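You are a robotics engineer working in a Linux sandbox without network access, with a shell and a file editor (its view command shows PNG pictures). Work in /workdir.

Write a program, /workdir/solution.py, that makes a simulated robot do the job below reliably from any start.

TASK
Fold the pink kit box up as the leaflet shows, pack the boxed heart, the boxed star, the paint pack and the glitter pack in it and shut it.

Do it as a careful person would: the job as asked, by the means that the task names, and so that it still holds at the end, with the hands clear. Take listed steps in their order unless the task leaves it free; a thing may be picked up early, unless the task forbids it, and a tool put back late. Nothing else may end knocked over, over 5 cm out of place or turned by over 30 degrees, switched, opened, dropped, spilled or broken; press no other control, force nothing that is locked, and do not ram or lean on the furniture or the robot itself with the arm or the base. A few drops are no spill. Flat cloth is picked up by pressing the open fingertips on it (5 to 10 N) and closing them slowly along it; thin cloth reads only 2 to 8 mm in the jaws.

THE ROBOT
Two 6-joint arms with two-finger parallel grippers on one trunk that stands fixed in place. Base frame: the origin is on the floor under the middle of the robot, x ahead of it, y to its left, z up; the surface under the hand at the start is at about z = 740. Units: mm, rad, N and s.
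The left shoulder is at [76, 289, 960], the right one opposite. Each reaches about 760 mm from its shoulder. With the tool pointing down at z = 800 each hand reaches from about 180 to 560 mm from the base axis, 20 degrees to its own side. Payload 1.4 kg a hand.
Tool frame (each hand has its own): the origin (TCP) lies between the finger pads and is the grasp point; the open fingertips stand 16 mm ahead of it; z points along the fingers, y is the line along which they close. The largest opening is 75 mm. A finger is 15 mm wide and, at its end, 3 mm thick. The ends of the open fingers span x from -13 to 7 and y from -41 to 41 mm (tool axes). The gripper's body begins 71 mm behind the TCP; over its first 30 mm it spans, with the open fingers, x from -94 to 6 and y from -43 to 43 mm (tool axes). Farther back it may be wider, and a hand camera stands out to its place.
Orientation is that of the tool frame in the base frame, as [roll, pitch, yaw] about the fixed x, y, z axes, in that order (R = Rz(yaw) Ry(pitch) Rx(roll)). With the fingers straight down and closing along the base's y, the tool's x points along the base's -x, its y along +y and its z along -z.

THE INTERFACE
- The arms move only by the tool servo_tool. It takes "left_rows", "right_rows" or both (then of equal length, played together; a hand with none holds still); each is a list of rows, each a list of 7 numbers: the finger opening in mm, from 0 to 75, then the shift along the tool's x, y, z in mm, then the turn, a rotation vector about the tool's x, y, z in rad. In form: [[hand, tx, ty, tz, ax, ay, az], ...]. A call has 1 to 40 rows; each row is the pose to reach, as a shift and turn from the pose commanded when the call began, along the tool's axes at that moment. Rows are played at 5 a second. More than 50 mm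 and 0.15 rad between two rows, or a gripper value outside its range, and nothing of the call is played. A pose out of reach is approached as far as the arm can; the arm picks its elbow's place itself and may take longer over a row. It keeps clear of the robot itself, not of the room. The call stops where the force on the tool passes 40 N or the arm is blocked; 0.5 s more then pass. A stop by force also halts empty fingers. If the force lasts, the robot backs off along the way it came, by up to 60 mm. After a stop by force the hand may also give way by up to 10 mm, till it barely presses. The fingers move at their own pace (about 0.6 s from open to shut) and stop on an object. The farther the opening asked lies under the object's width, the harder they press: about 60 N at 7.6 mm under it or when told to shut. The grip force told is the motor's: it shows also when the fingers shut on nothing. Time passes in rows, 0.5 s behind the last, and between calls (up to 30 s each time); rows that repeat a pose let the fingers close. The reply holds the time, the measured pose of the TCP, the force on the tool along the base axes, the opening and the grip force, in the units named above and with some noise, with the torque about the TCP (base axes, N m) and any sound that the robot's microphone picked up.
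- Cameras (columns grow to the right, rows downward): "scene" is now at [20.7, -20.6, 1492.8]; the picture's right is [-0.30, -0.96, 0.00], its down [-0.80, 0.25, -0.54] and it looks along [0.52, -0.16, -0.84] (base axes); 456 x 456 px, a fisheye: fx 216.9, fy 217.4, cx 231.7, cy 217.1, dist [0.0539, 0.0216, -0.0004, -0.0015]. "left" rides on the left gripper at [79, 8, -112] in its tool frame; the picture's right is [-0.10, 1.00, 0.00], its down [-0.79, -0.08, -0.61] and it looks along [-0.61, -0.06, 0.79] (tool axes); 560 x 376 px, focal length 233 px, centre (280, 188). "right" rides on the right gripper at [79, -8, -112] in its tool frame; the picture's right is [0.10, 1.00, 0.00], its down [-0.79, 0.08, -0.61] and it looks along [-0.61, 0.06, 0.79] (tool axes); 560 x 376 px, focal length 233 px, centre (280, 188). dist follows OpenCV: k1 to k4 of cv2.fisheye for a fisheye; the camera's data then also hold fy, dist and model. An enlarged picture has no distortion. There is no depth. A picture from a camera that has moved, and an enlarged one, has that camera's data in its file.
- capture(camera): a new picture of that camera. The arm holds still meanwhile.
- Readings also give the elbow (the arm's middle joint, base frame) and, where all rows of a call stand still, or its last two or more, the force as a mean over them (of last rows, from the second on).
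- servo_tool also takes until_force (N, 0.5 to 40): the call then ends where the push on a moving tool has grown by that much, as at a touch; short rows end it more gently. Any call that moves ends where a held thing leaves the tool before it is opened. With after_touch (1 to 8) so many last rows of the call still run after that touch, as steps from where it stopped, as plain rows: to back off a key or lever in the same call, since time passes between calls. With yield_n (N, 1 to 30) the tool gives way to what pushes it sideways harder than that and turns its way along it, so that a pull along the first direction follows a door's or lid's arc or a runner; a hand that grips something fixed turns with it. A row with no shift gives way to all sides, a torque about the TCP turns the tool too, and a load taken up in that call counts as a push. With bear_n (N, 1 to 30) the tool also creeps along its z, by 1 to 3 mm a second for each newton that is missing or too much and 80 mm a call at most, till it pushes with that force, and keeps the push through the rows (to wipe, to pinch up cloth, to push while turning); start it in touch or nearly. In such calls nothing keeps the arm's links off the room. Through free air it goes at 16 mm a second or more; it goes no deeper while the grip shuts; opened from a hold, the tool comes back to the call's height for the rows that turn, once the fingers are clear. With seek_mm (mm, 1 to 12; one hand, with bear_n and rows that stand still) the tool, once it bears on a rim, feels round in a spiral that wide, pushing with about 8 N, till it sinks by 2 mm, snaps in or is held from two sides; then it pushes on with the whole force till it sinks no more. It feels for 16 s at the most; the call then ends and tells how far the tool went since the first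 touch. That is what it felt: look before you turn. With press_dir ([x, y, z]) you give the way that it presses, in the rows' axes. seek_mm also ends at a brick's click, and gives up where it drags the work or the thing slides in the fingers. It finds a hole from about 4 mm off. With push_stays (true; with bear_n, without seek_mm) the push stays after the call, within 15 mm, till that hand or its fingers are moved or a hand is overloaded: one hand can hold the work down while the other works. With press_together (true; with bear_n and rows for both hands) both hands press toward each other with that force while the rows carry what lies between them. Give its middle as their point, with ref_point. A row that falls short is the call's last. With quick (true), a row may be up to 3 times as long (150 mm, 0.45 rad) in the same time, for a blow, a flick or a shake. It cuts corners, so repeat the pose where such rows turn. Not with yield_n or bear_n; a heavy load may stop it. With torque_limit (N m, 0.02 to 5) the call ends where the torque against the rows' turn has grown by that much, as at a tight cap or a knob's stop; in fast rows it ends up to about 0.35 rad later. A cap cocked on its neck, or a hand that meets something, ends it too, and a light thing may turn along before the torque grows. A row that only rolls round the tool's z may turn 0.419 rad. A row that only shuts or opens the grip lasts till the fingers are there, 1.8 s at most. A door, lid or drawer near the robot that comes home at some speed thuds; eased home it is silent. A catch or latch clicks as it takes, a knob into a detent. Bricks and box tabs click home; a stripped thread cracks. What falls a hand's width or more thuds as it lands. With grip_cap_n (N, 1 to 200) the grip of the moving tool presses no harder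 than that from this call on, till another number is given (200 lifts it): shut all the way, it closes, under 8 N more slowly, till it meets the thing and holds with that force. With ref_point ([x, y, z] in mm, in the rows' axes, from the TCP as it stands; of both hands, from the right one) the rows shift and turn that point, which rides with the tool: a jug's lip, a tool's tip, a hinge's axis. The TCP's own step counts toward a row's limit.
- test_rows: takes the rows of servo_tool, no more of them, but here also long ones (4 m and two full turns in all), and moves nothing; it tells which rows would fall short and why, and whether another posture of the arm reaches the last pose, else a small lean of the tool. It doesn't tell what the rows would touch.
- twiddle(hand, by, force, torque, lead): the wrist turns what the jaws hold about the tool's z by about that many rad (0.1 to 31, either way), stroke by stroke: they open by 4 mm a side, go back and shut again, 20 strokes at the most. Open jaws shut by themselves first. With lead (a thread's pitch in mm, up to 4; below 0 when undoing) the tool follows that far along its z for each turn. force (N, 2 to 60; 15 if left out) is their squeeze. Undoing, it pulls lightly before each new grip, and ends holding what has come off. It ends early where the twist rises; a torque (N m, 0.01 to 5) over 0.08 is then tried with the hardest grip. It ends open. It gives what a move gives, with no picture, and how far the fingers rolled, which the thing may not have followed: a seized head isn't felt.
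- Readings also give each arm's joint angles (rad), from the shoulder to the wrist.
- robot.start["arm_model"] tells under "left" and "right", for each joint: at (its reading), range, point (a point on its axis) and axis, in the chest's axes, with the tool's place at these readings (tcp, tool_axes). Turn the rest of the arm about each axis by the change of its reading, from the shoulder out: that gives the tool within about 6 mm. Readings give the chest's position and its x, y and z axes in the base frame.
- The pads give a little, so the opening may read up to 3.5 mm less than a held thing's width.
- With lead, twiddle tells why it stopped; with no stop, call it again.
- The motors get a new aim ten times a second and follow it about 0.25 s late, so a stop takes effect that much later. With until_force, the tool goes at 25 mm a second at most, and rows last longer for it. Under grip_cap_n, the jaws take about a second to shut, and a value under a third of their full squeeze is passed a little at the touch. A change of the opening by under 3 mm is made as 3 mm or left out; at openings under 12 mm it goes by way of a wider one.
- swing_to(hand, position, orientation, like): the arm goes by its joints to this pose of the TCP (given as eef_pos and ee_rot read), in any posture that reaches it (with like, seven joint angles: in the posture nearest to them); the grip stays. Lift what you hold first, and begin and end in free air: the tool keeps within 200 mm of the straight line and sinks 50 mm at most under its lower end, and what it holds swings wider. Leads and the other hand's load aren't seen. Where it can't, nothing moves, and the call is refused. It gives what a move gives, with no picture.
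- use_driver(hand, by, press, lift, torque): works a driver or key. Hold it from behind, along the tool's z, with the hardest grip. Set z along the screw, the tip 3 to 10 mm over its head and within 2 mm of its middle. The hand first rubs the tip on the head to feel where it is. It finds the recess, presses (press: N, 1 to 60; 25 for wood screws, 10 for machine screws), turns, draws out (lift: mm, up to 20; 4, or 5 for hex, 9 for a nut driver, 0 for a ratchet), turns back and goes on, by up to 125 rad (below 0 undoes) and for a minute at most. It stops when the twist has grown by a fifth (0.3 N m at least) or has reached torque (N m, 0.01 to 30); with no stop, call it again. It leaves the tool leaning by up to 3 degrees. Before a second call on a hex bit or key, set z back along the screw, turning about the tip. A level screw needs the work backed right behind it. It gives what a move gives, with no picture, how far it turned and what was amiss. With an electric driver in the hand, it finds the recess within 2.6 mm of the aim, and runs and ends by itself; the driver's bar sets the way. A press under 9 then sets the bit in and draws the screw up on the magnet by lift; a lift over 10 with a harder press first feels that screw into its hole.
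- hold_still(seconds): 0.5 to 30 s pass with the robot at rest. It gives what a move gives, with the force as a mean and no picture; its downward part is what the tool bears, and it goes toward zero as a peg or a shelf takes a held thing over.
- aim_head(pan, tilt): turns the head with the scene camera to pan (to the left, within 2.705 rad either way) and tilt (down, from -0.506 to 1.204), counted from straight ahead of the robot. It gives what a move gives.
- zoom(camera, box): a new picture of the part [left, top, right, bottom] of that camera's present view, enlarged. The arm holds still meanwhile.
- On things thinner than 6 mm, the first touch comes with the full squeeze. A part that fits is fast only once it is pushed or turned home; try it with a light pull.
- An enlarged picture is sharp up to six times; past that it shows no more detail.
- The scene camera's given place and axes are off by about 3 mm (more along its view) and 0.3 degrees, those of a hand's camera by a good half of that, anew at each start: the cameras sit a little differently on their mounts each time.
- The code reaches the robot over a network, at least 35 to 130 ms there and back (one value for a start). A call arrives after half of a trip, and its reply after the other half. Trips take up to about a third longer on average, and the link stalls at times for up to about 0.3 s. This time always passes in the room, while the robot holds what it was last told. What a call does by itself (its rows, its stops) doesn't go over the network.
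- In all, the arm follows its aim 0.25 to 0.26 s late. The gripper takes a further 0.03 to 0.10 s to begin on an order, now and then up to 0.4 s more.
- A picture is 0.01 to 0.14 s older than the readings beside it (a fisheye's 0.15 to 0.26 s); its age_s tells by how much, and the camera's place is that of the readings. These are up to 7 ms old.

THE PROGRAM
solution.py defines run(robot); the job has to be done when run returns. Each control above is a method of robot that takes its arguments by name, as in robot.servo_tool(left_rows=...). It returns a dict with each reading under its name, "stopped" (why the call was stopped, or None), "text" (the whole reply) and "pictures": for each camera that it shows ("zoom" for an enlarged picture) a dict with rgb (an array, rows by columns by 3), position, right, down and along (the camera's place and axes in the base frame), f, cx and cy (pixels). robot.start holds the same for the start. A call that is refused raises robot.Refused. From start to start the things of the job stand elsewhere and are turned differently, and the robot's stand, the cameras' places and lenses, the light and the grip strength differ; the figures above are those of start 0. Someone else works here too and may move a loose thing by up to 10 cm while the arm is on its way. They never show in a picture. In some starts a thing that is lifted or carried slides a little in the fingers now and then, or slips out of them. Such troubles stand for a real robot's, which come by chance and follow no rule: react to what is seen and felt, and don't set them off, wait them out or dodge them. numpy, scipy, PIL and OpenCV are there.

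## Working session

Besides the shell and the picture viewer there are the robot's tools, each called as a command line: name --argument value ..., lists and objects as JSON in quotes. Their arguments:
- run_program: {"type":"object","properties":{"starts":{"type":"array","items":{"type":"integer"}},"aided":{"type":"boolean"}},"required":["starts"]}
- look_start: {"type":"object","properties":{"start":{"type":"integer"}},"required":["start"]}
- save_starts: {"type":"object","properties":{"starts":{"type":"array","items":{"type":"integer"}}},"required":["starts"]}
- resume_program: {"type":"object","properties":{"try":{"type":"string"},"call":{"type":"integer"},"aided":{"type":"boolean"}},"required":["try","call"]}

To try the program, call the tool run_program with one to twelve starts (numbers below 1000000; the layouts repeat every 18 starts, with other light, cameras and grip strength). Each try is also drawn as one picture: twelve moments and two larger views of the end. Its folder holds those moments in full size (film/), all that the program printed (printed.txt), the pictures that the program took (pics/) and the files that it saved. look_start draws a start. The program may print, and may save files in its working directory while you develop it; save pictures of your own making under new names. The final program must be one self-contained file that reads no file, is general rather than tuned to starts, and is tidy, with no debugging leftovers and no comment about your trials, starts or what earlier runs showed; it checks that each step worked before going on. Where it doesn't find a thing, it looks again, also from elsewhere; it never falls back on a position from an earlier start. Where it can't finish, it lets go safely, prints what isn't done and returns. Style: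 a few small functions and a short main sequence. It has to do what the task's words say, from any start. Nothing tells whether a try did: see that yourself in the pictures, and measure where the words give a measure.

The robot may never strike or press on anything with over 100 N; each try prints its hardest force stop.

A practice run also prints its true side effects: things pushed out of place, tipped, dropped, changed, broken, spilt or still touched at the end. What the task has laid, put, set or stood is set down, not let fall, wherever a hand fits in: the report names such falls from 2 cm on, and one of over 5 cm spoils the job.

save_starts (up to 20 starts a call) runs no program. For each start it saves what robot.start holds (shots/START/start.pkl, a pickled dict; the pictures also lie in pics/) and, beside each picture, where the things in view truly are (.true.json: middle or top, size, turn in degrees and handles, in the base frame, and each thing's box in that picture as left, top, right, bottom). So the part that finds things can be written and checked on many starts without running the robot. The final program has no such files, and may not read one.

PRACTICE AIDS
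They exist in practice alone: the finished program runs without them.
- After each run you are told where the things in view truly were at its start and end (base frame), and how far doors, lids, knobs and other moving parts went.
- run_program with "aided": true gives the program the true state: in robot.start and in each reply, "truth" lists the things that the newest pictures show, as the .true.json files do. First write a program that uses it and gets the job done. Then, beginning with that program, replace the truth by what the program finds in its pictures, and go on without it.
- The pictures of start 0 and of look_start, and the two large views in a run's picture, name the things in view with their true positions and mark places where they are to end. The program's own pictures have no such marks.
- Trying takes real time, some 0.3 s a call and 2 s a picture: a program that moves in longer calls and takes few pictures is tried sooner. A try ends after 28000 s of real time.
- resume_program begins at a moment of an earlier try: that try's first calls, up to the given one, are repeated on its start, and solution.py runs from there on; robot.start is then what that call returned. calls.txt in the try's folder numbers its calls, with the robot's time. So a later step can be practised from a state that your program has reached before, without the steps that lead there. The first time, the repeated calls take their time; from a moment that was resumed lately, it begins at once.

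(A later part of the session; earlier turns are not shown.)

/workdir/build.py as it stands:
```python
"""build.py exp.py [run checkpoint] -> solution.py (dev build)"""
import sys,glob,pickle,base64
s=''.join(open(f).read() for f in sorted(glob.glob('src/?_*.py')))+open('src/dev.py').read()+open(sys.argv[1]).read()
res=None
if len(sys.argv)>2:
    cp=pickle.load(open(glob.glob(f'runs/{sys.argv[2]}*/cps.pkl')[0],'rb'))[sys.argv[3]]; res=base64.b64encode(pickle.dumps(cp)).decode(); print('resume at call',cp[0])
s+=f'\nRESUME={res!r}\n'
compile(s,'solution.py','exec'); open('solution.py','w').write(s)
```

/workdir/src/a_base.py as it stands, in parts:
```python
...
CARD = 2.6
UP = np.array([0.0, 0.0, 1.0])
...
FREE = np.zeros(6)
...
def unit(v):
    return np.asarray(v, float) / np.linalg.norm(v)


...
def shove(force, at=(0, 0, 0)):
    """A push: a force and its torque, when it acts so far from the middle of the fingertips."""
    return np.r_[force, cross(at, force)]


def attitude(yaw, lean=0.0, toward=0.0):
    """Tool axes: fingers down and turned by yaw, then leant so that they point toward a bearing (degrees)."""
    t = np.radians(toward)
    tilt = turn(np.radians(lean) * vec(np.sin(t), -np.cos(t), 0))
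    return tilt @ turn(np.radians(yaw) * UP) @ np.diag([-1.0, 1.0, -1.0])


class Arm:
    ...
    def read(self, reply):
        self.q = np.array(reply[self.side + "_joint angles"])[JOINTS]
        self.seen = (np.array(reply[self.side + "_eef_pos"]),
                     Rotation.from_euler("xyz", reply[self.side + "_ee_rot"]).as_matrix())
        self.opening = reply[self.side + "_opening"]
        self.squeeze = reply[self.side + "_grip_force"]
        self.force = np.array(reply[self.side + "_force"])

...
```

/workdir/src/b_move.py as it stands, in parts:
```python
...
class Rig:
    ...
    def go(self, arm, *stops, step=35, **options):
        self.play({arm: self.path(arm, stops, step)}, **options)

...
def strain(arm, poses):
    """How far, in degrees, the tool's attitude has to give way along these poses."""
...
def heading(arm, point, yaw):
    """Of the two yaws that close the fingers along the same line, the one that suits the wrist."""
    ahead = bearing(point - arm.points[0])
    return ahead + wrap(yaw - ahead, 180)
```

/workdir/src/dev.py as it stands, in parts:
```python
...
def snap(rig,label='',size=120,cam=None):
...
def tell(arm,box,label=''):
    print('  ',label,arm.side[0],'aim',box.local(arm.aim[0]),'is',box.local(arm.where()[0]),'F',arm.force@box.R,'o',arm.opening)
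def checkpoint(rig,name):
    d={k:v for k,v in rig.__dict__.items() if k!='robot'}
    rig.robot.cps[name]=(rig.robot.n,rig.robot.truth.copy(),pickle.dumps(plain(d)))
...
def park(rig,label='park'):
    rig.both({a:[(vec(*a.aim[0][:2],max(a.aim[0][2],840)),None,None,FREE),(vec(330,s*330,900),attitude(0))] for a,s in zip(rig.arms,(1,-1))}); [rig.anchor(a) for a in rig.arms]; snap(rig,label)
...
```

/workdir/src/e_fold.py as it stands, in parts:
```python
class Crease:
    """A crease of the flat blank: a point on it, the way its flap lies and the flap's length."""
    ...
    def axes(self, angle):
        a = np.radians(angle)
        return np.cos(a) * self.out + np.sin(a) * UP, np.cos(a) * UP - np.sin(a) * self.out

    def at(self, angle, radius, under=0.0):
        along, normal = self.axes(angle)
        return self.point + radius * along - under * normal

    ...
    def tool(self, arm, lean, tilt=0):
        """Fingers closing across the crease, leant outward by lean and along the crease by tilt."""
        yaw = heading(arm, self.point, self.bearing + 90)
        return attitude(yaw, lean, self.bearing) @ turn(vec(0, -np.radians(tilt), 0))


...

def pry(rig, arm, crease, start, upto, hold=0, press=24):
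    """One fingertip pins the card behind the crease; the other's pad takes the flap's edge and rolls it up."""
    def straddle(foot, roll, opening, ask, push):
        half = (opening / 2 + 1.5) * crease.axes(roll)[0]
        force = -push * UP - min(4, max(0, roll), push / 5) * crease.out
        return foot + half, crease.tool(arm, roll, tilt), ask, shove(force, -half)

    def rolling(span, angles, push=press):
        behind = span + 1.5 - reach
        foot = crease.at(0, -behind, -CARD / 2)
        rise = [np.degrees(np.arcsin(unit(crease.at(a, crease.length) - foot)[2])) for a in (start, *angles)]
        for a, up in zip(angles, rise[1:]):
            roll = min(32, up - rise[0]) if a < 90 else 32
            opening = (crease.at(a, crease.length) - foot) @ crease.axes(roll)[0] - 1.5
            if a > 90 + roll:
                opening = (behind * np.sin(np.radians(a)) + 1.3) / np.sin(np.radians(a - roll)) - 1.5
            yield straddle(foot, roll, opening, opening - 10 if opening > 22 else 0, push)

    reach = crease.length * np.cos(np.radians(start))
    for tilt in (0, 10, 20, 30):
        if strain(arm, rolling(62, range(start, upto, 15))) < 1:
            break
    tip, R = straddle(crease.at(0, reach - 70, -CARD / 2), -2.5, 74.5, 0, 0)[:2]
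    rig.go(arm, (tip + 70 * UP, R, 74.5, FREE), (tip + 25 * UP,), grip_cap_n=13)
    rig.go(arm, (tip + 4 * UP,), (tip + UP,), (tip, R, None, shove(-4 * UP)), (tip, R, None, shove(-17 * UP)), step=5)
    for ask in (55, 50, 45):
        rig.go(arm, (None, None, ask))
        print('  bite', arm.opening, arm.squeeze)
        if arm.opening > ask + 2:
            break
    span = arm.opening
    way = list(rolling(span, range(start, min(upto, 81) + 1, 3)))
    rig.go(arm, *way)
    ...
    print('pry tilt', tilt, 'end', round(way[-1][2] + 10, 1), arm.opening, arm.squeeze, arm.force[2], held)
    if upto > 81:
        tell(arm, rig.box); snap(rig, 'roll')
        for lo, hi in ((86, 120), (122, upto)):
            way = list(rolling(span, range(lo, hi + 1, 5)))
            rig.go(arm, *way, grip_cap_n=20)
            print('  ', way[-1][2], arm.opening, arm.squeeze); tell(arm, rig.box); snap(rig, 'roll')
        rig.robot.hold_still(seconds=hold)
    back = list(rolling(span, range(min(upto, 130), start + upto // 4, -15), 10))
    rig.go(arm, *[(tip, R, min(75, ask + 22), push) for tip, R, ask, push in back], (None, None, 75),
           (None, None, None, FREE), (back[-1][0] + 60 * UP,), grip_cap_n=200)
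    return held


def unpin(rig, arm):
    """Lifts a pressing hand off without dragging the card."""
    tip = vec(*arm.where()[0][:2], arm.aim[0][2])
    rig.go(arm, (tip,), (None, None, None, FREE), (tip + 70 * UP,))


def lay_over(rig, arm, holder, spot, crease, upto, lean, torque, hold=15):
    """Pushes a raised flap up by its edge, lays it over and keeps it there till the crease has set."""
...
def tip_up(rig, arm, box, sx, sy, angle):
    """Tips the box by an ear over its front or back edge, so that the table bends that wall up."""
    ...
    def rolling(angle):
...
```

```bash
cd /workdir
python3 - <<'E'
s=open('src/a_base.py').read()
s=s.replace("/ 135)","/ 115)")
open('src/a_base.py','w').write(s)
s=open('src/e_fold.py').read()
s=s.replace("reach - 70,","reach - 68,")
s=s.replace("opening - 10 if opening > 22 else 0, push)","opening - 10 if opening > 22 else 0, push if a < 90 else min(push, 18))")
open('src/e_fold.py','w').write(s)
E
cat > e3.py <<'E'
def experiment(rig):
    L,R=rig.arms
    for sx in(-1,):
        pry(rig,R,Crease(rig.box,sx*83,177,90-90*sx,35.5),25,167,20); park(rig,'pried')
        checkpoint(rig,'wing%d'%sx)
    tip_up(rig,R,rig.box,1,1,40); park(rig,'tipped'); checkpoint(rig,'btip')
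    lay_over(rig,R,L,rig.box.at(0,155,CARD),Crease(rig.box,0,221,90,36.5),180,48,200); park(rig)
    checkpoint(rig,'flap')
E
python3 build.py e3.py 032 pwing-1
```

```text
resume at call 183
```

resume_program --try "032_start8" --call 183 --aided true

```text
start 8: the program ran to its end; ended at 647 s after 33 calls; force stops 0; side effects: glitter pack was let fall 2 cm into its place; picture: runs/033_start8/film.png
truly, at the start (base frame, mm): pink kit box middle [373.0, 9.0, 741.0], turned -87.0 degrees; boxed heart middle [361.0, 209.0, 748.0], turned 75.0 degrees; pink kit box inside top [375.0, 9.0, 743.0], turned -87.0 degrees; boxed star middle [572.0, 210.0, 748.0], turned -112.0 degrees; paint pack middle [297.0, -260.0, 748.0], turned 64.0 degrees; glitter pack middle [399.0, -236.0, 748.0], turned -81.0 degrees; pink kit box right front ear middle [292.0, -105.0, 741.0], turned to -0.0 degrees (shut 90.0, open 0.0); pink kit box right side middle [379.0, -100.0, 741.0], turned to 0.0 degrees (shut 90.0, open 0.0); pink kit box front wall middle [289.0, 4.0, 741.0], turned to -0.0 degrees (shut 90.0, open 0.0); pink kit box wall top middle [263.0, 3.0, 741.0], turned to -0.0 degrees (shut 90.0, open 0.0); pink kit box inner wall middle [238.0, 2.0, 741.0], turned to 0.0 degrees (shut 90.0, open 0.0); pink kit box right back ear middle [463.0, -96.0, 741.0], turned to 0.0 degrees (shut 90.0, open 0.0); pink kit box back wall middle [458.0, 13.0, 741.0], turned to -0.0 degrees (shut 90.0, open 0.0); pink kit box right lid wing middle [544.0, -81.0, 741.0], turned to 0.0 degrees (shut 90.0, open 0.0); pink kit box left front ear middle [281.0, 113.0, 741.0], turned to -0.0 degrees (shut 90.0, open 0.0); pink kit box left side middle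 [368.0, 118.0, 741.0], turned to 0.0 degrees (shut 90.0, open 0.0)
truly, at the end (base frame, mm): pink kit box middle [342.0, -7.0, 741.0], turned 178.0 degrees; boxed heart middle [344.0, 317.0, 748.0], turned 180.0 degrees; pink kit box inside top [342.0, -9.0, 743.0], turned 178.0 degrees; boxed star middle [574.0, 276.0, 748.0], turned -110.0 degrees; paint pack middle [341.0, -395.0, 748.0], turned 0.0 degrees; glitter pack middle [440.0, -395.0, 748.0], turned -180.0 degrees; pink kit box lid flap middle [334.0, -232.0, 792.0], turned to 46.0 degrees (shut 90.0, open 0.0); pink kit box lid middle [336.0, -168.0, 764.0], turned to -0.0 degrees (shut 90.0, open 0.0); pink kit box right lid wing middle [256.0, -164.0, 780.0], turned to 98.1 degrees (shut 90.0, open 0.0); pink kit box left lid wing middle [423.0, -170.0, 780.0], turned to 71.7 degrees (shut 90.0, open 0.0); pink kit box back wall middle [339.0, -91.0, 746.0], turned to 12.7 degrees (shut 90.0, open 0.0); pink kit box left back ear middle [401.0, -69.0, 765.0], turned to 85.3 degrees (shut 90.0, open 0.0); pink kit box right back ear middle [278.0, -65.0, 764.0], turned to 85.4 degrees (shut 90.0, open 0.0); pink kit box wall top middle [344.0, 52.0, 787.0], turned to 79.8 degrees (shut 90.0, open 0.0); pink kit box front wall middle [344.0, 55.0, 764.0], turned to 89.4 degrees (shut 90.0, open 0.0); pink kit box inner wall middle [344.0, 48.0, 766.0], turned to 99.2 degrees (shut 90.0, open 0.0)
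truly, parts that move: pink kit box right front ear turns from 90 (shut) to 0 (open) degrees: -0 at the start, -0 to 89.6 on the way, 89.6 at the end; pink kit box right side turns from 90 (shut) to 0 (open) degrees: 0 at the start, 0 to 89.5 on the way, 89.5 at the end; pink kit box front wall turns from 90 (shut) to 0 (open) degrees: -0 at the start, -0 to 89.4 on the way, 89.4 at the end; pink kit box wall top turns from 90 (shut) to 0 (open) degrees: -0 at the start, -0 to 79.8 on the way, 79.8 at the end; pink kit box inner wall turns from 90 (shut) to 0 (open) degrees: 0 at the start, 0 to 99.2 on the way, 99.2 at the end; pink kit box right back ear turns from 90 (shut) to 0 (open) degrees: 0 at the start, 0 to 89.3 on the way, 85.4 at the end; pink kit box back wall turns from 90 (shut) to 0 (open) degrees: -0 at the start, -0.2 to 38.9 on the way, 12.7 at the end; pink kit box right lid wing turns from 90 (shut) to 0 (open) degrees: 0 at the start, 0 to 164 on the way, 98.1 at the end
  bite 66.5 8.8
pry tilt 0 end 51.7 41.7 0.0 16.2 False
    r aim [-71.6 177.   14.9] is [-81.6 170.5  16.2] F [-4.8 -0.6 16.2] o 41.7
188 roll: box [363 -12 742] 179 t0 | LS=89 RS=89 LF~90 RF~90 LB=85 RB=85 FW~89 WT~80 IW=99 LW=76 RW=98
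   21.90409887798532 21.4 6.4
    r aim [-64.3 178.2  11.8] is [-74.2 170.   16.5] F [-2.2 -0.  15.8] o 21.4
190 roll: box [352  -8 742] 176 t0 | LS=89 RS=89 LF~90 RF~90 LB=85 RB=85 FW~89 WT~80 IW=99 LW=91 RW=98
   0 2.6 24.1
    r aim [-77.2 177.9   6.5] is [-83.7 168.9   7.9] F [-6.1 -0.3 15.4] o 2.6
192 roll: box [350  -8 742] 176 t0 | LS=89 RS=89 LF~90 RF~90 LB=85 RB=85 FW~89 WT~80 IW=99 LW=121 RW=98
196 pried: box [345  -8 742] 176 t0 | LS~89 RS~89 LF~90 RF=90 LB=85 RB=85 FW=89 WT=80 IW~99 LW=72 RW=98
ear 2.2
    r aim [48.  73.2 16.3] is [44.9 73.6 17.1] F [-0.5  0.3  9.9] o 2.4
200 tipped: box [343 -23 781] 177 t39 | LS=89 RS=89 LF~90 RF~90 LB=85 RB=86 FW=89 WT=80 IW=99 BW=39 LW~72 RW=98
203 tipped: box [342  -7 741] 178 t0 | LS~89 RS~90 LF~90 RF~90 LB=85 RB=86 FW=89 WT=80 IW=99 BW=14 LW=72 RW=98
    r aim [ -0.  243.5   1.3] is [ -0.  245.5  -0.1] F [-1.1  3.2  6.2] o 0.0
    r aim [ -0.  243.5   1.3] is [ -0.1 245.2  -0.1] F [-1.3  3.5  6.6] o 0.0
209 pinned: box [342  -8 755] 178 t12 | LS=89 RS=90 LF~90 RF~90 LB=85 RB=86 FW~89 WT~80 IW=99 BW=12 LW=72 RW=98 FL=29
   angle 176 r aim [  0.9 194.4   4.3] is [ -0.9 193.6   3.3] F [ 0.9 -0.1  8.3] o 0.0
211 over: box [342  -8 755] 178 t12 | LS=89 RS=90 LF~90 RF~90 LB=85 RB=86 FW~89 WT~80 IW=99 BW=12 LW=72 RW=98 FL=46
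216 park: box [342  -7 741] 178 t0 | LS~89 RS~90 LF~90 RF~90 LB=85 RB=85 FW=89 WT=80 IW=99 BW=13 LW=72 RW=98 FL=46
cps {'wing-1': 196, 'btip': 203, 'flap': 216}
```

```bash
cd /workdir && python3 - <<'E'
s=open('src/e_fold.py').read()
s=s.replace("def pry(rig, arm, crease, start, upto, hold=0, press=24):","def pry(rig, arm, crease, start, upto, hold=0, press=24, squeeze=13):")
s=s.replace("min(4, max(0, roll), push / 5) * crease.out","(roll > 0) * push / 6 * crease.out")
s=s.replace('''        rise = [np.degrees(np.arcsin(unit(crease.at(a, crease.length) - foot)[2])) for a in (start, *angles)]
        for a, up in zip(angles, rise[1:]):
            roll = min(32, up - rise[0]) if a < 90 else 32
            opening = (crease.at(a, crease.length) - foot) @ crease.axes(roll)[0] - 1.5
''','''        for a in angles:
            edge = crease.at(a, crease.length) - foot
            roll = np.clip(a - 75, 2, 30) if start else np.degrees(np.arcsin(unit(edge)[2]))
            opening = edge @ crease.axes(roll)[0] - 1.5
''')
s=s.replace("push if a < 90 else min(push, 18))","push)")
s=s.replace("(tip + 25 * UP,), grip_cap_n=13)","(tip + 25 * UP,), grip_cap_n=squeeze)")
s=s.replace("shove(-17 * UP)), step=5)","shove(-0.7 * press * UP)), step=5)")
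s=s.replace("back = list(rolling(span, range(min(upto, 130), start + upto // 4, -15), 10))","back = list(rolling(span, range(min(upto, 130), upto // 2, -10), 10))")
open('src/e_fold.py','w').write(s)
E
cat > e3.py <<'E'
def experiment(rig):
    L,R=rig.arms
    for sx in(-1,):
        pry(rig,R,Crease(rig.box,sx*83,177,90-90*sx,35.5),25,167,20); park(rig,'pried')
        checkpoint(rig,'wing%d'%sx)
    pry(rig,R,Crease(rig.box,0,221,90,36.5),0,57,0,28,18); park(rig,'pried')
    checkpoint(rig,'pflap')
    pry(rig,R,Crease(rig.box,0,221,90,36.5),25,172,30,28,18); park(rig,'pried')
    checkpoint(rig,'flap')
E
python3 build.py e3.py 032 pwing-1
```

```text
resume at call 183
```

resume_program --try "032_start8" --call 183 --aided true

```text
start 8: the program ran to its end; ended at 670 s after 35 calls; force stops 0; side effects: glitter pack was let fall 2 cm into its place; picture: runs/034_start8/film.png
truly, at the start (base frame, mm): pink kit box middle [373.0, 9.0, 741.0], turned -87.0 degrees; boxed heart middle [361.0, 209.0, 748.0], turned 75.0 degrees; pink kit box inside top [375.0, 9.0, 743.0], turned -87.0 degrees; boxed star middle [572.0, 210.0, 748.0], turned -112.0 degrees; paint pack middle [297.0, -260.0, 748.0], turned 64.0 degrees; glitter pack middle [399.0, -236.0, 748.0], turned -81.0 degrees; pink kit box right front ear middle [292.0, -105.0, 741.0], turned to -0.0 degrees (shut 90.0, open 0.0); pink kit box right side middle [379.0, -100.0, 741.0], turned to 0.0 degrees (shut 90.0, open 0.0); pink kit box front wall middle [289.0, 4.0, 741.0], turned to -0.0 degrees (shut 90.0, open 0.0); pink kit box wall top middle [263.0, 3.0, 741.0], turned to -0.0 degrees (shut 90.0, open 0.0); pink kit box inner wall middle [238.0, 2.0,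 741.0], turned to 0.0 degrees (shut 90.0, open 0.0); pink kit box right back ear middle [463.0, -96.0, 741.0], turned to 0.0 degrees (shut 90.0, open 0.0); pink kit box back wall middle [458.0, 13.0, 741.0], turned to -0.0 degrees (shut 90.0, open 0.0); pink kit box right lid wing middle [544.0, -81.0, 741.0], turned to 0.0 degrees (shut 90.0, open 0.0); pink kit box left front ear middle [281.0, 113.0, 741.0], turned to -0.0 degrees (shut 90.0, open 0.0); pink kit box left side middle [368.0, 118.0, 741.0], turned to 0.0 degrees (shut 90.0, open 0.0)
truly, at the end (base frame, mm): pink kit box middle [357.0, -3.0, 742.0], turned 179.0 degrees; boxed heart middle [344.0, 317.0, 748.0], turned 180.0 degrees; pink kit box inside top [357.0, -5.0, 743.0], turned 179.0 degrees; boxed star middle [574.0, 276.0, 748.0], turned -110.0 degrees; paint pack middle [341.0, -395.0, 748.0], turned 0.0 degrees; glitter pack middle [440.0, -395.0, 748.0], turned -180.0 degrees; pink kit box lid flap middle [355.0, -229.0, 759.0], turned to 69.5 degrees (shut 90.0, open 0.0); pink kit box right lid wing middle [276.0, -168.0, 758.0], turned to 98.3 degrees (shut 90.0, open 0.0); pink kit box lid middle [355.0, -166.0, 742.0], turned to -0.0 degrees (shut 90.0, open 0.0); pink kit box left lid wing middle [436.0, -170.0, 758.0], turned to 95.5 degrees (shut 90.0, open 0.0); pink kit box back wall middle [356.0, -87.0, 742.0], turned to -0.0 degrees (shut 90.0, open 0.0); pink kit box wall top middle [358.0, 56.0, 787.0], turned to 79.8 degrees (shut 90.0, open 0.0); pink kit box right back ear middle [295.0, -63.0, 765.0], turned to 85.0 degrees (shut 90.0, open 0.0); pink kit box front wall middle [358.0, 59.0, 764.0], turned to 89.4 degrees (shut 90.0, open 0.0); pink kit box left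 back ear middle [418.0, -64.0, 765.0], turned to 85.1 degrees (shut 90.0, open 0.0); pink kit box inner wall middle [358.0, 52.0, 766.0], turned to 99.1 degrees (shut 90.0, open 0.0)
truly, parts that move: pink kit box right front ear turns from 90 (shut) to 0 (open) degrees: -0 at the start, -0 to 89.6 on the way, 89.6 at the end; pink kit box right side turns from 90 (shut) to 0 (open) degrees: 0 at the start, 0 to 88.7 on the way, 88.6 at the end; pink kit box front wall turns from 90 (shut) to 0 (open) degrees: -0 at the start, -0 to 89.4 on the way, 89.4 at the end; pink kit box wall top turns from 90 (shut) to 0 (open) degrees: -0 at the start, -0 to 79.8 on the way, 79.8 at the end; pink kit box inner wall turns from 90 (shut) to 0 (open) degrees: 0 at the start, 0 to 99.2 on the way, 99.1 at the end; pink kit box right back ear turns from 90 (shut) to 0 (open) degrees: 0 at the start, 0 to 85.3 on the way, 85 at the end; pink kit box back wall turns from 90 (shut) to 0 (open) degrees: -0 at the start, -0.2 to -0 on the way, -0 at the end; pink kit box right lid wing turns from 90 (shut) to 0 (open) degrees: 0 at the start, 0 to 98.4 on the way, 98.3 at the end
  bite 65.1 9.1
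pry tilt 0 end 41.9 61.4 8.0 26.3 True
    r aim [-71.  177.    4.2] is [-88.1 171.5   9.2] F [-6.2 -0.9 26.3] o 61.4
188 roll: box [365 -14 742] 180 t0 | LS=89 RS=89 LF=90 RF~90 LB=85 RB=85 FW~89 WT~80 IW~99 LW=42 RW=98
   20.140209073600488 32.6 0.0
    r aim [-59.7 177.4  10.9] is [-67.8 170.3  16. ] F [-2.5 -0.5 18.3] o 32.6
190 roll: box [365 -14 742] 180 t0 | LS=89 RS=89 LF=90 RF~90 LB=85 RB=85 FW~89 WT~80 IW~99 LW=114 RW=98
   0 10.9 23.4
    r aim [-51.8 177.4   6.3] is [-60.7 170.5  10.3] F [-2.7  0.6 16.3] o 10.9
192 roll: box [365 -14 742] 180 t0 | LS=89 RS=89 LF=90 RF~90 LB=85 RB=85 FW~89 WT~80 IW~99 LW=159 RW=98
196 pried: box [360 -13 742] 179 t0 | LS~89 RS~89 LF~90 RF=90 LB=85 RB=85 FW=89 WT=80 IW~99 LW=96 RW=98
  bite 61.5 15.2
pry tilt 0 end 53.4 46.1 9.9 30.6 True
203 pried: box [360 -11 741] 179 t0 | LS~89 RS~89 LF~90 RF~90 LB=85 RB=85 FW=89 WT=80 IW=99 LW=96 RW=98 FL=26
  bite 56.4 11.4
  bite 52.0 10.9
  bite 47.8 11.7
pry tilt 0 end 24.0 33.0 0.5 31.9 False
    r aim [  0.  218.3   3.5] is [ -2.1 224.7   6.3] F [-1.4  6.  31.9] o 33.0
210 roll: box [359 -15 741] 179 t0 | LS=89 RS=89 LF~90 RF~90 LB=85 RB=85 FW~89 WT~80 IW=99 LW=96 RW=98 FL=71
   0 3.6 15.6
    r aim [ -0.8 208.3   7. ] is [ -2.  216.   10.8] F [-0.7  5.4 28.8] o 3.6
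212 roll: box [359 -15 742] 179 t0 | LS=89 RS=89 LF~90 RF~90 LB=85 RB=85 FW~89 WT~80 IW=99 LW=96 RW=98 FL=124
   0 2.6 23.4
    r aim [ -0.8 203.9   4.4] is [ -1.8 216.8  10.4] F [ 2.5  5.8 30.3] o 2.6
214 roll: box [359 -15 742] 179 t0 | LS=89 RS=89 LF~90 RF~90 LB=85 RB=85 FW~89 WT~80 IW=99 LW=96 RW=98 FL=125
218 pried: box [357  -3 742] 179 t0 | LS~89 RS~89 LF~90 RF~90 LB=85 RB=85 FW=89 WT=80 IW=99 LW=96 RW=98 FL=70
cps {'wing-1': 196, 'pflap': 203, 'flap': 218}
```

```bash
cd /workdir
python3 - <<'E'
s=open('src/e_fold.py').read()
a=s.index('def pry('); b=s.index('def unpin(')
s=s[:a]+'''def pry(rig, arm, crease, start, upto, hold=0, press=24, squeeze=13):
    """One fingertip pins the card behind the crease; the other's pad takes the flap's edge and rolls it up."""
    def straddle(behind, roll, opening, ask, push):
        half = (opening / 2 + 1.5) * crease.axes(roll)[0]
        force = -push * UP - (roll > 0) * push / 6 * crease.out
        return crease.at(0, -behind, -CARD / 2) + half, crease.tool(arm, roll, tilt), ask, shove(force, -half)

    def rolling(behind, angles, push):
        edges = [crease.at(a, crease.length) - crease.at(0, -behind, -CARD / 2) for a in (start, *angles)]
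        rise = [np.degrees(np.arcsin(unit(edge)[2])) for edge in edges]
        for a, edge, up in zip(angles, edges[1:], rise[1:]):
            roll = min(30, up - max(0, rise[0] - 2)) if a < 110 else 30
            opening = edge @ crease.axes(roll)[0] - 1.5
            if a > 90 + roll:
                opening = (behind * np.sin(np.radians(a)) + 1.3) / np.sin(np.radians(a - roll)) - 1.5
            ask = opening - np.interp(a, [80, 110], [10, 4])
            yield straddle(behind, roll, opening, ask if ask > 12 else 0, push)

    behind = 68 - crease.length * np.cos(np.radians(start))
    for tilt in (0, 10, 20, 30):
        if strain(arm, rolling(behind, range(start, upto, 15), 0)) < 1:
            break
    tip, R = straddle(behind, 2 if start else -2.5, 74.5, 0, 0)[:2]
    rig.go(arm, (tip + 70 * UP, R, 74.5, FREE), (tip + 35 * UP,), grip_cap_n=squeeze)
    landing = [(tip + 4 * UP,), (tip + UP,), (tip, R, None, shove(-4 * UP))]
    if start:
        rig.go(arm, *landing, straddle(behind, 2, 74.5, 74.5, press), step=7)
    else:
        rig.go(arm, *landing, (tip, R, None, shove(-0.7 * press * UP)), step=7)
        for ask in (55, 50, 45):
            rig.go(arm, (None, None, ask))
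            print('  bite', arm.opening, arm.squeeze)
            if arm.opening > ask + 2:
                break
        behind = arm.opening + 1.5 - crease.length
    way = list(rolling(behind, [start] * 2 + list(range(start, upto + 1, 3)), press))
    rig.go(arm, *way)
    print('pry tilt', tilt, 'ask', round(way[-1][2], 1), arm.opening, arm.squeeze); tell(arm, rig.box); snap(rig, 'roll')
    if hold:
        rig.robot.hold_still(seconds=hold)
    back = list(rolling(behind, range(min(upto, 130), (start + upto) // 2 - 10, -10), 8))
    rig.go(arm, *[(tip, R, min(75, ask + 20), push) for tip, R, ask, push in back], grip_cap_n=200)
    unpin(rig, arm)


'''+s[b:]
open('src/e_fold.py','w').write(s)
E
cat > e3.py <<'E'
def experiment(rig):
    L,R=rig.arms
    pry(rig,R,Crease(rig.box,0,221,90,36.5),26,84,0,28,18); park(rig,'pried')
    pry(rig,R,Crease(rig.box,0,221,90,36.5),41,176,30,28,18); park(rig,'pried')
    checkpoint(rig,'flap')
    tip_up(rig,R,rig.box,1,1,40); park(rig,'tipped'); checkpoint(rig,'btip')
E
python3 build.py e3.py 034 pflap
```

```text
resume at call 203
```

resume_program --try "034_start8" --call 203 --aided true

```text
start 8: the program ran to its end; ended at 696 s after 25 calls; force stops 0; side effects: glitter pack was let fall 2 cm into its place; picture: runs/035_start8/film.png
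truly, at the start (base frame, mm): pink kit box middle [373.0, 9.0, 741.0], turned -87.0 degrees; boxed heart middle [361.0, 209.0, 748.0], turned 75.0 degrees; pink kit box inside top [375.0, 9.0, 743.0], turned -87.0 degrees; boxed star middle [572.0, 210.0, 748.0], turned -112.0 degrees; paint pack middle [297.0, -260.0, 748.0], turned 64.0 degrees; glitter pack middle [399.0, -236.0, 748.0], turned -81.0 degrees; pink kit box right front ear middle [292.0, -105.0, 741.0], turned to -0.0 degrees (shut 90.0, open 0.0); pink kit box right side middle [379.0, -100.0, 741.0], turned to 0.0 degrees (shut 90.0, open 0.0); pink kit box front wall middle [289.0, 4.0, 741.0], turned to -0.0 degrees (shut 90.0, open 0.0); pink kit box wall top middle [263.0, 3.0, 741.0], turned to -0.0 degrees (shut 90.0, open 0.0); pink kit box inner wall middle [238.0, 2.0, 741.0], turned to 0.0 degrees (shut 90.0, open 0.0); pink kit box right back ear middle [463.0, -96.0, 741.0], turned to 0.0 degrees (shut 90.0, open 0.0); pink kit box back wall middle [458.0, 13.0, 741.0], turned to -0.0 degrees (shut 90.0, open 0.0); pink kit box right lid wing middle [544.0, -81.0, 741.0], turned to 0.0 degrees (shut 90.0, open 0.0); pink kit box left front ear middle [281.0, 113.0, 741.0], turned to -0.0 degrees (shut 90.0, open 0.0); pink kit box left side middle [368.0, 118.0, 741.0], turned to 0.0 degrees (shut 90.0, open 0.0)
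truly, at the end (base frame, mm): pink kit box middle [358.0, -9.0, 741.0], turned -180.0 degrees; boxed heart middle [344.0, 317.0, 748.0], turned 180.0 degrees; pink kit box inside top [358.0, -11.0, 743.0], turned -180.0 degrees; boxed star middle [574.0, 276.0, 748.0], turned -110.0 degrees; paint pack middle [341.0, -395.0, 748.0], turned 0.0 degrees; glitter pack middle [440.0, -395.0, 748.0], turned -180.0 degrees; pink kit box lid flap middle [359.0, -226.0, 797.0], turned to 70.3 degrees (shut 90.0, open 0.0); pink kit box right lid wing middle [279.0, -168.0, 782.0], turned to 98.3 degrees (shut 90.0, open 0.0); pink kit box lid middle [359.0, -169.0, 765.0], turned to -0.0 degrees (shut 90.0, open 0.0); pink kit box left lid wing middle [439.0, -168.0, 782.0], turned to 95.5 degrees (shut 90.0, open 0.0); pink kit box back wall middle [359.0, -93.0, 747.0], turned to 13.6 degrees (shut 90.0, open 0.0); pink kit box right back ear middle [297.0, -69.0, 764.0], turned to 85.8 degrees (shut 90.0, open 0.0); pink kit box wall top middle [358.0, 49.0, 787.0], turned to 79.8 degrees (shut 90.0, open 0.0); pink kit box left back ear middle [420.0, -69.0, 765.0], turned to 85.2 degrees (shut 90.0, open 0.0); pink kit box front wall middle [358.0, 53.0, 764.0], turned to 89.4 degrees (shut 90.0, open 0.0); pink kit box inner wall middle [358.0, 46.0, 766.0], turned to 99.1 degrees (shut 90.0, open 0.0)
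truly, parts that move: pink kit box right front ear turns from 90 (shut) to 0 (open) degrees: -0 at the start, -0 to 89.6 on the way, 89.6 at the end; pink kit box right side turns from 90 (shut) to 0 (open) degrees: 0 at the start, 0 to 89.5 on the way, 89.5 at the end; pink kit box front wall turns from 90 (shut) to 0 (open) degrees: -0 at the start, -0 to 89.4 on the way, 89.4 at the end; pink kit box wall top turns from 90 (shut) to 0 (open) degrees: -0 at the start, -0 to 79.8 on the way, 79.8 at the end; pink kit box inner wall turns from 90 (shut) to 0 (open) degrees: 0 at the start, 0 to 99.2 on the way, 99.1 at the end; pink kit box right back ear turns from 90 (shut) to 0 (open) degrees: 0 at the start, 0 to 89.6 on the way, 85.8 at the end; pink kit box back wall turns from 90 (shut) to 0 (open) degrees: -0 at the start, -0.2 to 39.4 on the way, 13.6 at the end; pink kit box right lid wing turns from 90 (shut) to 0 (open) degrees: 0 at the start, 0 to 98.4 on the way, 98.3 at the end
pry tilt 0 ask 40.9 40.0 0.1
    r aim [ -0.  208.9  15.9] is [ -0.1 202.   16.3] F [ 1.9  4.3 32.8] o 40.0
207 roll: box [360 -11 742] 179 t0 | LS=89 RS=89 LF~90 RF~90 LB=85 RB=85 FW~89 WT~80 IW=99 LW=96 RW=98 FL=105
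211 pried: box [360 -11 742] 179 t0 | LS~89 RS~89 LF~90 RF~90 LB=85 RB=85 FW=89 WT=80 IW=99 LW=96 RW=98 FL=53
pry tilt 0 ask 0 0.0 17.4
    r aim [ -0.  184.4   4.8] is [ -1.  179.2   6.9] F [ 0.9  3.6 31.4] o 0.0
216 roll: box [360 -11 742] 179 t0 | LS=89 RS=89 LF~90 RF~90 LB=85 RB=85 FW~89 WT~80 IW=99 LW=96 RW=98 FL=90
221 pried: box [360 -10 742] 179 t0 | LS~89 RS~89 LF~90 RF~90 LB=85 RB=85 FW=89 WT=80 IW=99 LW=96 RW=98 FL=70
ear 2.0
    r aim [48.  73.2 16.3] is [45.8 72.2 18. ] F [-2.6 -0.3  7.6] o 2.4
225 tipped: box [359 -24 781] 179 t39 | LS=89 RS=89 LF~90 RF~90 LB=85 RB=88 FW=89 WT=80 IW=99 BW=39 LW~96 RW=98 FL~70
228 tipped: box [358  -9 741] -180 t0 | LS~89 RS~90 LF~90 RF~90 LB=85 RB=86 FW=89 WT=80 IW=99 BW=14 LW=96 RW=98 FL=70
cps {'flap': 221, 'btip': 228}
```

```bash
cd /workdir && python3 - <<'E'
s=open('src/e_fold.py').read()
a=s.index('    def rolling(behind'); b=s.index('    behind = 68')
s=s[:a]+'''    def rolling(behind, angles, push):
        def seen_from_foot(a, radius, under=0):
            way = crease.at(a, radius, under) - crease.at(0, -behind, -CARD / 2)
            return way, np.degrees(np.arcsin(unit(way)[2]))

        for a in angles:
            way, roll = seen_from_foot(a, crease.length) if a < 120 else seen_from_foot(a, behind / 2, 2.8)
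            if a < 120:
                roll = min(30, roll - max(0, seen_from_foot(start, crease.length)[1] - 2)) if a < 110 else 30
            opening = way @ crease.axes(roll)[0] - 1.5
            yield straddle(behind, roll, opening, max(12, opening - np.interp(a, [80, 110], [10, 3])), push, a < 160)

'''+s[b:]
s=s.replace("def straddle(behind, roll, opening, ask, push):","def straddle(behind, roll, opening, ask, push, on_one=True):").replace("shove(force, -half)","shove(force, -half * on_one)")
s=s.replace("range(min(upto, 130), (start + upto) // 2 - 10, -10), 8))","range(upto, min(80, (start + upto) // 2 - 10), -10), 8))").replace("min(75, ask + 20), push) for tip, R, ask, push in back]","min(75, ask + min(20, 4 * k)), push) for k, (tip, R, ask, push) in enumerate(back, 1 if hold else 5)]")
open('src/e_fold.py','w').write(s)
E
cat > e3.py <<'E'
def experiment(rig):
    L,R=rig.arms
    pry(rig,R,Crease(rig.box,0,221,90,36.5),26,84,0,28,18); park(rig,'pried')
    checkpoint(rig,'p2flap')
    pry(rig,R,Crease(rig.box,0,221,90,36.5),51,180,30,28,18); park(rig,'pried')
    checkpoint(rig,'flap')
    tip_up(rig,R,rig.box,1,1,40); park(rig,'tipped'); checkpoint(rig,'btip')
E
python3 build.py e3.py 034 pflap
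```

```text
resume at call 203
```

resume_program --try "034_start8" --call 203 --aided true

```text
start 8: the program ran to its end; ended at 698 s after 25 calls; force stops 0; side effects: glitter pack was let fall 2 cm into its place; picture: runs/036_start8/film.png
truly, at the start (base frame, mm): pink kit box middle [373.0, 9.0, 741.0], turned -87.0 degrees; boxed heart middle [361.0, 209.0, 748.0], turned 75.0 degrees; pink kit box inside top [375.0, 9.0, 743.0], turned -87.0 degrees; boxed star middle [572.0, 210.0, 748.0], turned -112.0 degrees; paint pack middle [297.0, -260.0, 748.0], turned 64.0 degrees; glitter pack middle [399.0, -236.0, 748.0], turned -81.0 degrees; pink kit box right front ear middle [292.0, -105.0, 741.0], turned to -0.0 degrees (shut 90.0, open 0.0); pink kit box right side middle [379.0, -100.0, 741.0], turned to 0.0 degrees (shut 90.0, open 0.0); pink kit box front wall middle [289.0, 4.0, 741.0], turned to -0.0 degrees (shut 90.0, open 0.0); pink kit box wall top middle [263.0, 3.0, 741.0], turned to -0.0 degrees (shut 90.0, open 0.0); pink kit box inner wall middle [238.0, 2.0, 741.0], turned to 0.0 degrees (shut 90.0, open 0.0); pink kit box right back ear middle [463.0, -96.0, 741.0], turned to 0.0 degrees (shut 90.0, open 0.0); pink kit box back wall middle [458.0, 13.0, 741.0], turned to -0.0 degrees (shut 90.0, open 0.0); pink kit box right lid wing middle [544.0, -81.0, 741.0], turned to 0.0 degrees (shut 90.0, open 0.0); pink kit box left front ear middle [281.0, 113.0, 741.0], turned to -0.0 degrees (shut 90.0, open 0.0); pink kit box left side middle [368.0, 118.0, 741.0], turned to 0.0 degrees (shut 90.0, open 0.0)
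truly, at the end (base frame, mm): pink kit box middle [358.0, -10.0, 741.0], turned -178.0 degrees; boxed heart middle [344.0, 317.0, 748.0], turned 180.0 degrees; pink kit box inside top [358.0, -11.0, 743.0], turned -178.0 degrees; boxed star middle [574.0, 276.0, 748.0], turned -110.0 degrees; paint pack middle [341.0, -395.0, 748.0], turned 0.0 degrees; glitter pack middle [440.0, -395.0, 748.0], turned -180.0 degrees; pink kit box lid flap middle [365.0, -217.0, 794.0], turned to 103.6 degrees (shut 90.0, open 0.0); pink kit box right lid wing middle [284.0, -172.0, 781.0], turned to 98.3 degrees (shut 90.0, open 0.0); pink kit box lid middle [363.0, -170.0, 765.0], turned to -0.1 degrees (shut 90.0, open 0.0); pink kit box left lid wing middle [444.0, -166.0, 782.0], turned to 95.5 degrees (shut 90.0, open 0.0); pink kit box back wall middle [361.0, -93.0, 747.0], turned to 13.4 degrees (shut 90.0, open 0.0); pink kit box right back ear middle [299.0, -72.0, 764.0], turned to 85.8 degrees (shut 90.0, open 0.0); pink kit box wall top middle [356.0, 49.0, 787.0], turned to 79.8 degrees (shut 90.0, open 0.0); pink kit box left back ear middle [421.0, -68.0, 765.0], turned to 85.2 degrees (shut 90.0, open 0.0); pink kit box front wall middle [356.0, 52.0, 764.0], turned to 89.4 degrees (shut 90.0, open 0.0); pink kit box inner wall middle [356.0, 45.0, 766.0], turned to 99.1 degrees (shut 90.0, open 0.0)
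truly, parts that move: pink kit box right front ear turns from 90 (shut) to 0 (open) degrees: -0 at the start, -0 to -0 on the way, -0 at the end; pink kit box right side turns from 90 (shut) to 0 (open) degrees: 0 at the start, 0 to 89.6 on the way, 89.6 at the end; pink kit box front wall turns from 90 (shut) to 0 (open) degrees: -0 at the start, -0 to 89.4 on the way, 89.4 at the end; pink kit box wall top turns from 90 (shut) to 0 (open) degrees: -0 at the start, -0 to 79.8 on the way, 79.8 at the end; pink kit box inner wall turns from 90 (shut) to 0 (open) degrees: 0 at the start, 0 to 99.2 on the way, 99.1 at the end; pink kit box right back ear turns from 90 (shut) to 0 (open) degrees: 0 at the start, 0 to 89.7 on the way, 85.8 at the end; pink kit box back wall turns from 90 (shut) to 0 (open) degrees: -0 at the start, -0.1 to 38.8 on the way, 13.4 at the end; pink kit box right lid wing turns from 90 (shut) to 0 (open) degrees: 0 at the start, 0 to 98.4 on the way, 98.3 at the end
pry tilt 0 ask 41.0 39.4 0.1
    r aim [ -0.  208.9  15.9] is [  0.2 202.4  16. ] F [ 1.8  3.5 31.5] o 39.4
207 roll: box [360 -11 742] 179 t0 | LS=89 RS=89 LF~90 RF~90 LB=85 RB=85 FW~89 WT~80 IW=99 LW=96 RW=98 FL=105
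211 pried: box [360 -11 742] 179 t0 | LS~89 RS~89 LF~90 RF~90 LB=85 RB=85 FW=89 WT=80 IW=99 LW=96 RW=98 FL=53
pry tilt 0 ask 18.1 20.1 2.2
    r aim [  0.  188.    3.4] is [ -1.3 183.1   7. ] F [-2.   0.8 31.3] o 20.1
216 roll: box [360 -11 742] 179 t0 | LS=89 RS=89 LF~90 RF~90 LB=85 RB=85 FW~89 WT~80 IW=99 LW=96 RW=98 FL=172
221 pried: box [360 -11 742] 179 t0 | LS~89 RS~89 LF~90 RF~90 LB=85 RB=85 FW=89 WT=80 IW=99 LW=96 RW=98 FL=104
ear 2.2
    r aim [48.  73.2 16.3] is [46.9 72.5 16.3] F [-0.6 -2.3  6.6] o 2.2
225 tipped: box [359 -25 780] 180 t39 | LS~89 RS=89 LF~90 RF~90 LB=85 RB=87 FW=89 WT=80 IW=99 BW=39 LW~96 RW=98 FL=104
228 tipped: box [358 -10 741] -178 t0 | LS~89 RS~90 LF~90 RF~90 LB=85 RB=86 FW=89 WT=80 IW=99 BW=13 LW=96 RW=98 FL=104
cps {'p2flap': 211, 'flap': 221, 'btip': 228}
```

```bash
cd /workdir
cat > src/g_shut.py <<'E'


def shut(rig, box):
    """The left hand holds a side wall while the right one pushes the lid up, over and down."""
    holder, arm = rig.arms
    back, lid = Crease(box, 0, 61.5, 90, 159.5), Crease(box, 0, 61.5, 90, 113.5)
    lid.point = back.at(90, 46)

    def raising(a):
        depth = np.interp(a, [15, 62], [14, 28])
        along, normal = back.axes(max(a, 62))
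        tip = back.at(a, back.length) - depth * along - 3 * normal
        return tip, back.tool(arm, -45), 0, back.force(max(a, 40), 1.5)

    def lowering(a):
        return lid.at(a, 85, 3), back.tool(arm, -np.interp(a, [110, 170], [45, 20])), 0, lid.force(a, 2.6)

    grip = box.at(86.5, -40, 27)
    R = attitude(heading(holder, grip, np.degrees(box.yaw) + 90), 45, np.degrees(box.yaw) + 90)
    rig.go(holder, (grip + 70 * UP, R, 30, FREE))
    rig.go(holder, (grip,), (None, None, 0), (None, None, None, shove(-12 * UP)), step=15, grip_cap_n=200)
    print(holder.opening)
    rig.go(arm, (back.at(0, 185, -70), back.tool(arm, -45), 0, FREE))
    rig.go(arm, (back.at(0, 175, -6),), (back.at(0, 146, -6),), *map(raising, range(18, 60, 6)), step=12)
    tell(arm, box); snap(rig, 'a54', 150)
    rig.go(arm, *map(raising, range(60, 91, 6)), *map(lowering, range(96, 121, 6)), step=12)
    tell(arm, box); snap(rig, 'a120', 150)
    rig.go(arm, *map(lowering, range(126, 145, 6)), step=12)
    tell(arm, box); snap(rig, 'a144', 150)
    rig.go(holder, (None, None, None, FREE), (None, None, 24), (grip - 40 * R[:, 2],), (grip - 110 * R[:, 2],))
    checkpoint(rig, 'half')
    rig.go(arm, *map(lowering, range(148, 165, 4)), step=6)
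    tell(arm, box); snap(rig, 'a164')
    rig.go(arm, *map(lowering, range(168, 181, 4)), step=6)
    tell(arm, box); snap(rig, 'a180')
    for force in (10, 20):
        rig.go(arm, (None, None, None, shove(-force * UP)), (None,), (None,))
        tell(arm, box); snap(rig, 'pressed')
    checkpoint(rig, 'pressed')
    unpin(rig, arm)
E
cat > e3.py <<'E'
def experiment(rig):
    L,R=rig.arms
    shut(rig,rig.box); park(rig); checkpoint(rig,'shut')
E
python3 build.py e3.py 036 btip
```

```text
resume at call 228
```

resume_program --try "036_start8" --call 228 --aided true

```text
start 8: the program ran to its end; ended at 735 s after 21 calls; force stops 0; side effects: glitter pack was let fall 2 cm into its place; picture: runs/037_start8/film.png
truly, at the start (base frame, mm): pink kit box middle [373.0, 9.0, 741.0], turned -87.0 degrees; boxed heart middle [361.0, 209.0, 748.0], turned 75.0 degrees; pink kit box inside top [375.0, 9.0, 743.0], turned -87.0 degrees; boxed star middle [572.0, 210.0, 748.0], turned -112.0 degrees; paint pack middle [297.0, -260.0, 748.0], turned 64.0 degrees; glitter pack middle [399.0, -236.0, 748.0], turned -81.0 degrees; pink kit box right front ear middle [292.0, -105.0, 741.0], turned to -0.0 degrees (shut 90.0, open 0.0); pink kit box right side middle [379.0, -100.0, 741.0], turned to 0.0 degrees (shut 90.0, open 0.0); pink kit box front wall middle [289.0, 4.0, 741.0], turned to -0.0 degrees (shut 90.0, open 0.0); pink kit box wall top middle [263.0, 3.0, 741.0], turned to -0.0 degrees (shut 90.0, open 0.0); pink kit box inner wall middle [238.0, 2.0, 741.0], turned to 0.0 degrees (shut 90.0, open 0.0); pink kit box right back ear middle [463.0, -96.0, 741.0], turned to 0.0 degrees (shut 90.0, open 0.0); pink kit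 box back wall middle [458.0, 13.0, 741.0], turned to -0.0 degrees (shut 90.0, open 0.0); pink kit box right lid wing middle [544.0, -81.0, 741.0], turned to 0.0 degrees (shut 90.0, open 0.0); pink kit box left front ear middle [281.0, 113.0, 741.0], turned to -0.0 degrees (shut 90.0, open 0.0); pink kit box left side middle [368.0, 118.0, 741.0], turned to 0.0 degrees (shut 90.0, open 0.0)
truly, at the end (base frame, mm): pink kit box middle [364.0, 38.0, 741.0], turned -178.0 degrees; boxed heart middle [344.0, 317.0, 748.0], turned 180.0 degrees; pink kit box inside top [364.0, 36.0, 743.0], turned -178.0 degrees; boxed star middle [574.0, 276.0, 748.0], turned -110.0 degrees; paint pack middle [341.0, -395.0, 748.0], turned 0.0 degrees; glitter pack middle [440.0, -395.0, 748.0], turned -180.0 degrees; pink kit box wall top middle [363.0, 97.0, 787.0], turned to 80.2 degrees (shut 90.0, open 0.0); pink kit box front wall middle [363.0, 100.0, 764.0], turned to 89.4 degrees (shut 90.0, open 0.0); pink kit box inner wall middle [363.0, 93.0, 766.0], turned to 98.7 degrees (shut 90.0, open 0.0); pink kit box lid middle [367.0, -36.0, 831.0], turned to 54.0 degrees (shut 90.0, open 0.0); pink kit box right lid wing middle [287.0, -22.0, 829.0], turned to 98.4 degrees (shut 90.0, open 0.0); pink kit box lid flap middle [366.0, -5.0, 877.0], turned to 103.5 degrees (shut 90.0, open 0.0); pink kit box back wall middle [367.0, -38.0, 759.0], turned to 51.9 degrees (shut 90.0, open 0.0); pink kit box right side middle [278.0, 36.0, 764.0], turned to 89.6 degrees (shut 90.0, open 0.0); pink kit box left lid wing middle [446.0, -17.0, 829.0], turned to 95.4 degrees (shut 90.0, open 0.0); pink kit box right back ear middle [305.0, -23.0, 764.0], turned to 86.7 degrees (shut 90.0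, open 0.0)
truly, parts that move: pink kit box right front ear turns from 90 (shut) to 0 (open) degrees: -0 at the start, -0 to -0 on the way, -0 at the end; pink kit box right side turns from 90 (shut) to 0 (open) degrees: 0 at the start, 0 to 90.4 on the way, 89.6 at the end; pink kit box front wall turns from 90 (shut) to 0 (open) degrees: -0 at the start, -0 to 89.4 on the way, 89.4 at the end; pink kit box wall top turns from 90 (shut) to 0 (open) degrees: -0 at the start, -0 to 80.2 on the way, 80.2 at the end; pink kit box inner wall turns from 90 (shut) to 0 (open) degrees: 0 at the start, 0 to 99.2 on the way, 98.7 at the end; pink kit box right back ear turns from 90 (shut) to 0 (open) degrees: 0 at the start, 0 to 90.1 on the way, 86.7 at the end; pink kit box back wall turns from 90 (shut) to 0 (open) degrees: -0 at the start, -0.1 to 90.6 on the way, 51.9 at the end; pink kit box right lid wing turns from 90 (shut) to 0 (open) degrees: 0 at the start, 0 to 98.5 on the way, 98.4 at the end
2.0
    r aim [ -0.  145.9 106.3] is [ -1.  145.5 106.8] F [-1.9  2.   0. ] o 0.0
233 a54: box [362  -7 743] -178 t1 | LS~89 RS=90 LF~90 RF~90 LB~85 RB=86 FW=89 WT=80 IW=99 BW=45 LID=11 LW=96 RW=98 FL=104
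    r aim [  0.   21.6 122.4] is [  0.8  22.1 122.4] F [ 1.4  2.9 -0.6] o 0.0
235 a120: box [362  -7 743] -178 t1 | LS~89 RS=90 LF~90 RF~90 LB~85 RB=90 FW=89 WT=80 IW=99 BW=91 LID=27 LW=96 RW=98 FL=104
    r aim [-0.  -5.5 99.7] is [ -1.2  -0.4 106.4] F [-0.5  5.8  5.9] o 0.0
237 a144: box [363  -7 741] -178 t0 | LS~89 RS=89 LF~90 RF~90 LB~85 RB=90 FW=89 WT=80 IW=99 BW=90 LID=46 LW=96 RW=98 FL=106
    r aim [ -0.  -19.4  73.6] is [ -2.4 -22.4  75. ] F [1.6 1.7 1.5] o 0.0
240 a164: box [365   2 741] -178 t0 | LS~89 RS=89 LF=90 RF~90 LB~90 RB~90 FW=89 WT=80 IW=99 BW=90 LID=70 LW=96 RW=98 FL=104
    r aim [  0.  -23.5  50.3] is [ -2.4 -23.7  51.7] F [1.3 0.7 2.5] o 0.0
242 a180: box [365   1 741] -178 t0 | LS~89 RS=89 LF=90 RF~90 LB~90 RB~90 FW=89 WT=80 IW=99 BW=90 LID=88 LW=95 RW=98 FL=103
    r aim [  0.  -23.5  50.3] is [ -3.5 -23.4  46.4] F [-0.1 -0.7  8.5] o 0.0
244 pressed: box [365  -1 741] -178 t0 | LS~89 RS=90 LF=90 RF~90 LB~90 RB~90 FW=89 WT=80 IW=99 BW=90 LID=94 LW=95 RW=98 FL=104
    r aim [  0.  -23.5  50.3] is [ -4.3 -23.9  47.6] F [-0.8 -0.7 19.9] o 0.0
246 pressed: box [365  -1 741] -178 t0 | LS~89 RS=90 LF=90 RF~90 LB~90 RB~90 FW=89 WT=80 IW=99 BW=91 LID=94 LW=95 RW=98 FL=105
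249 park: box [364  38 741] -178 t0 | LS~89 RS=90 LF=90 RF~90 LB~88 RB~88 FW=89 WT=80 IW=99 BW=52 LID=54 LW=95 RW=98 FL=104
cps {'half': 238, 'pressed': 246, 'shut': 249}
```

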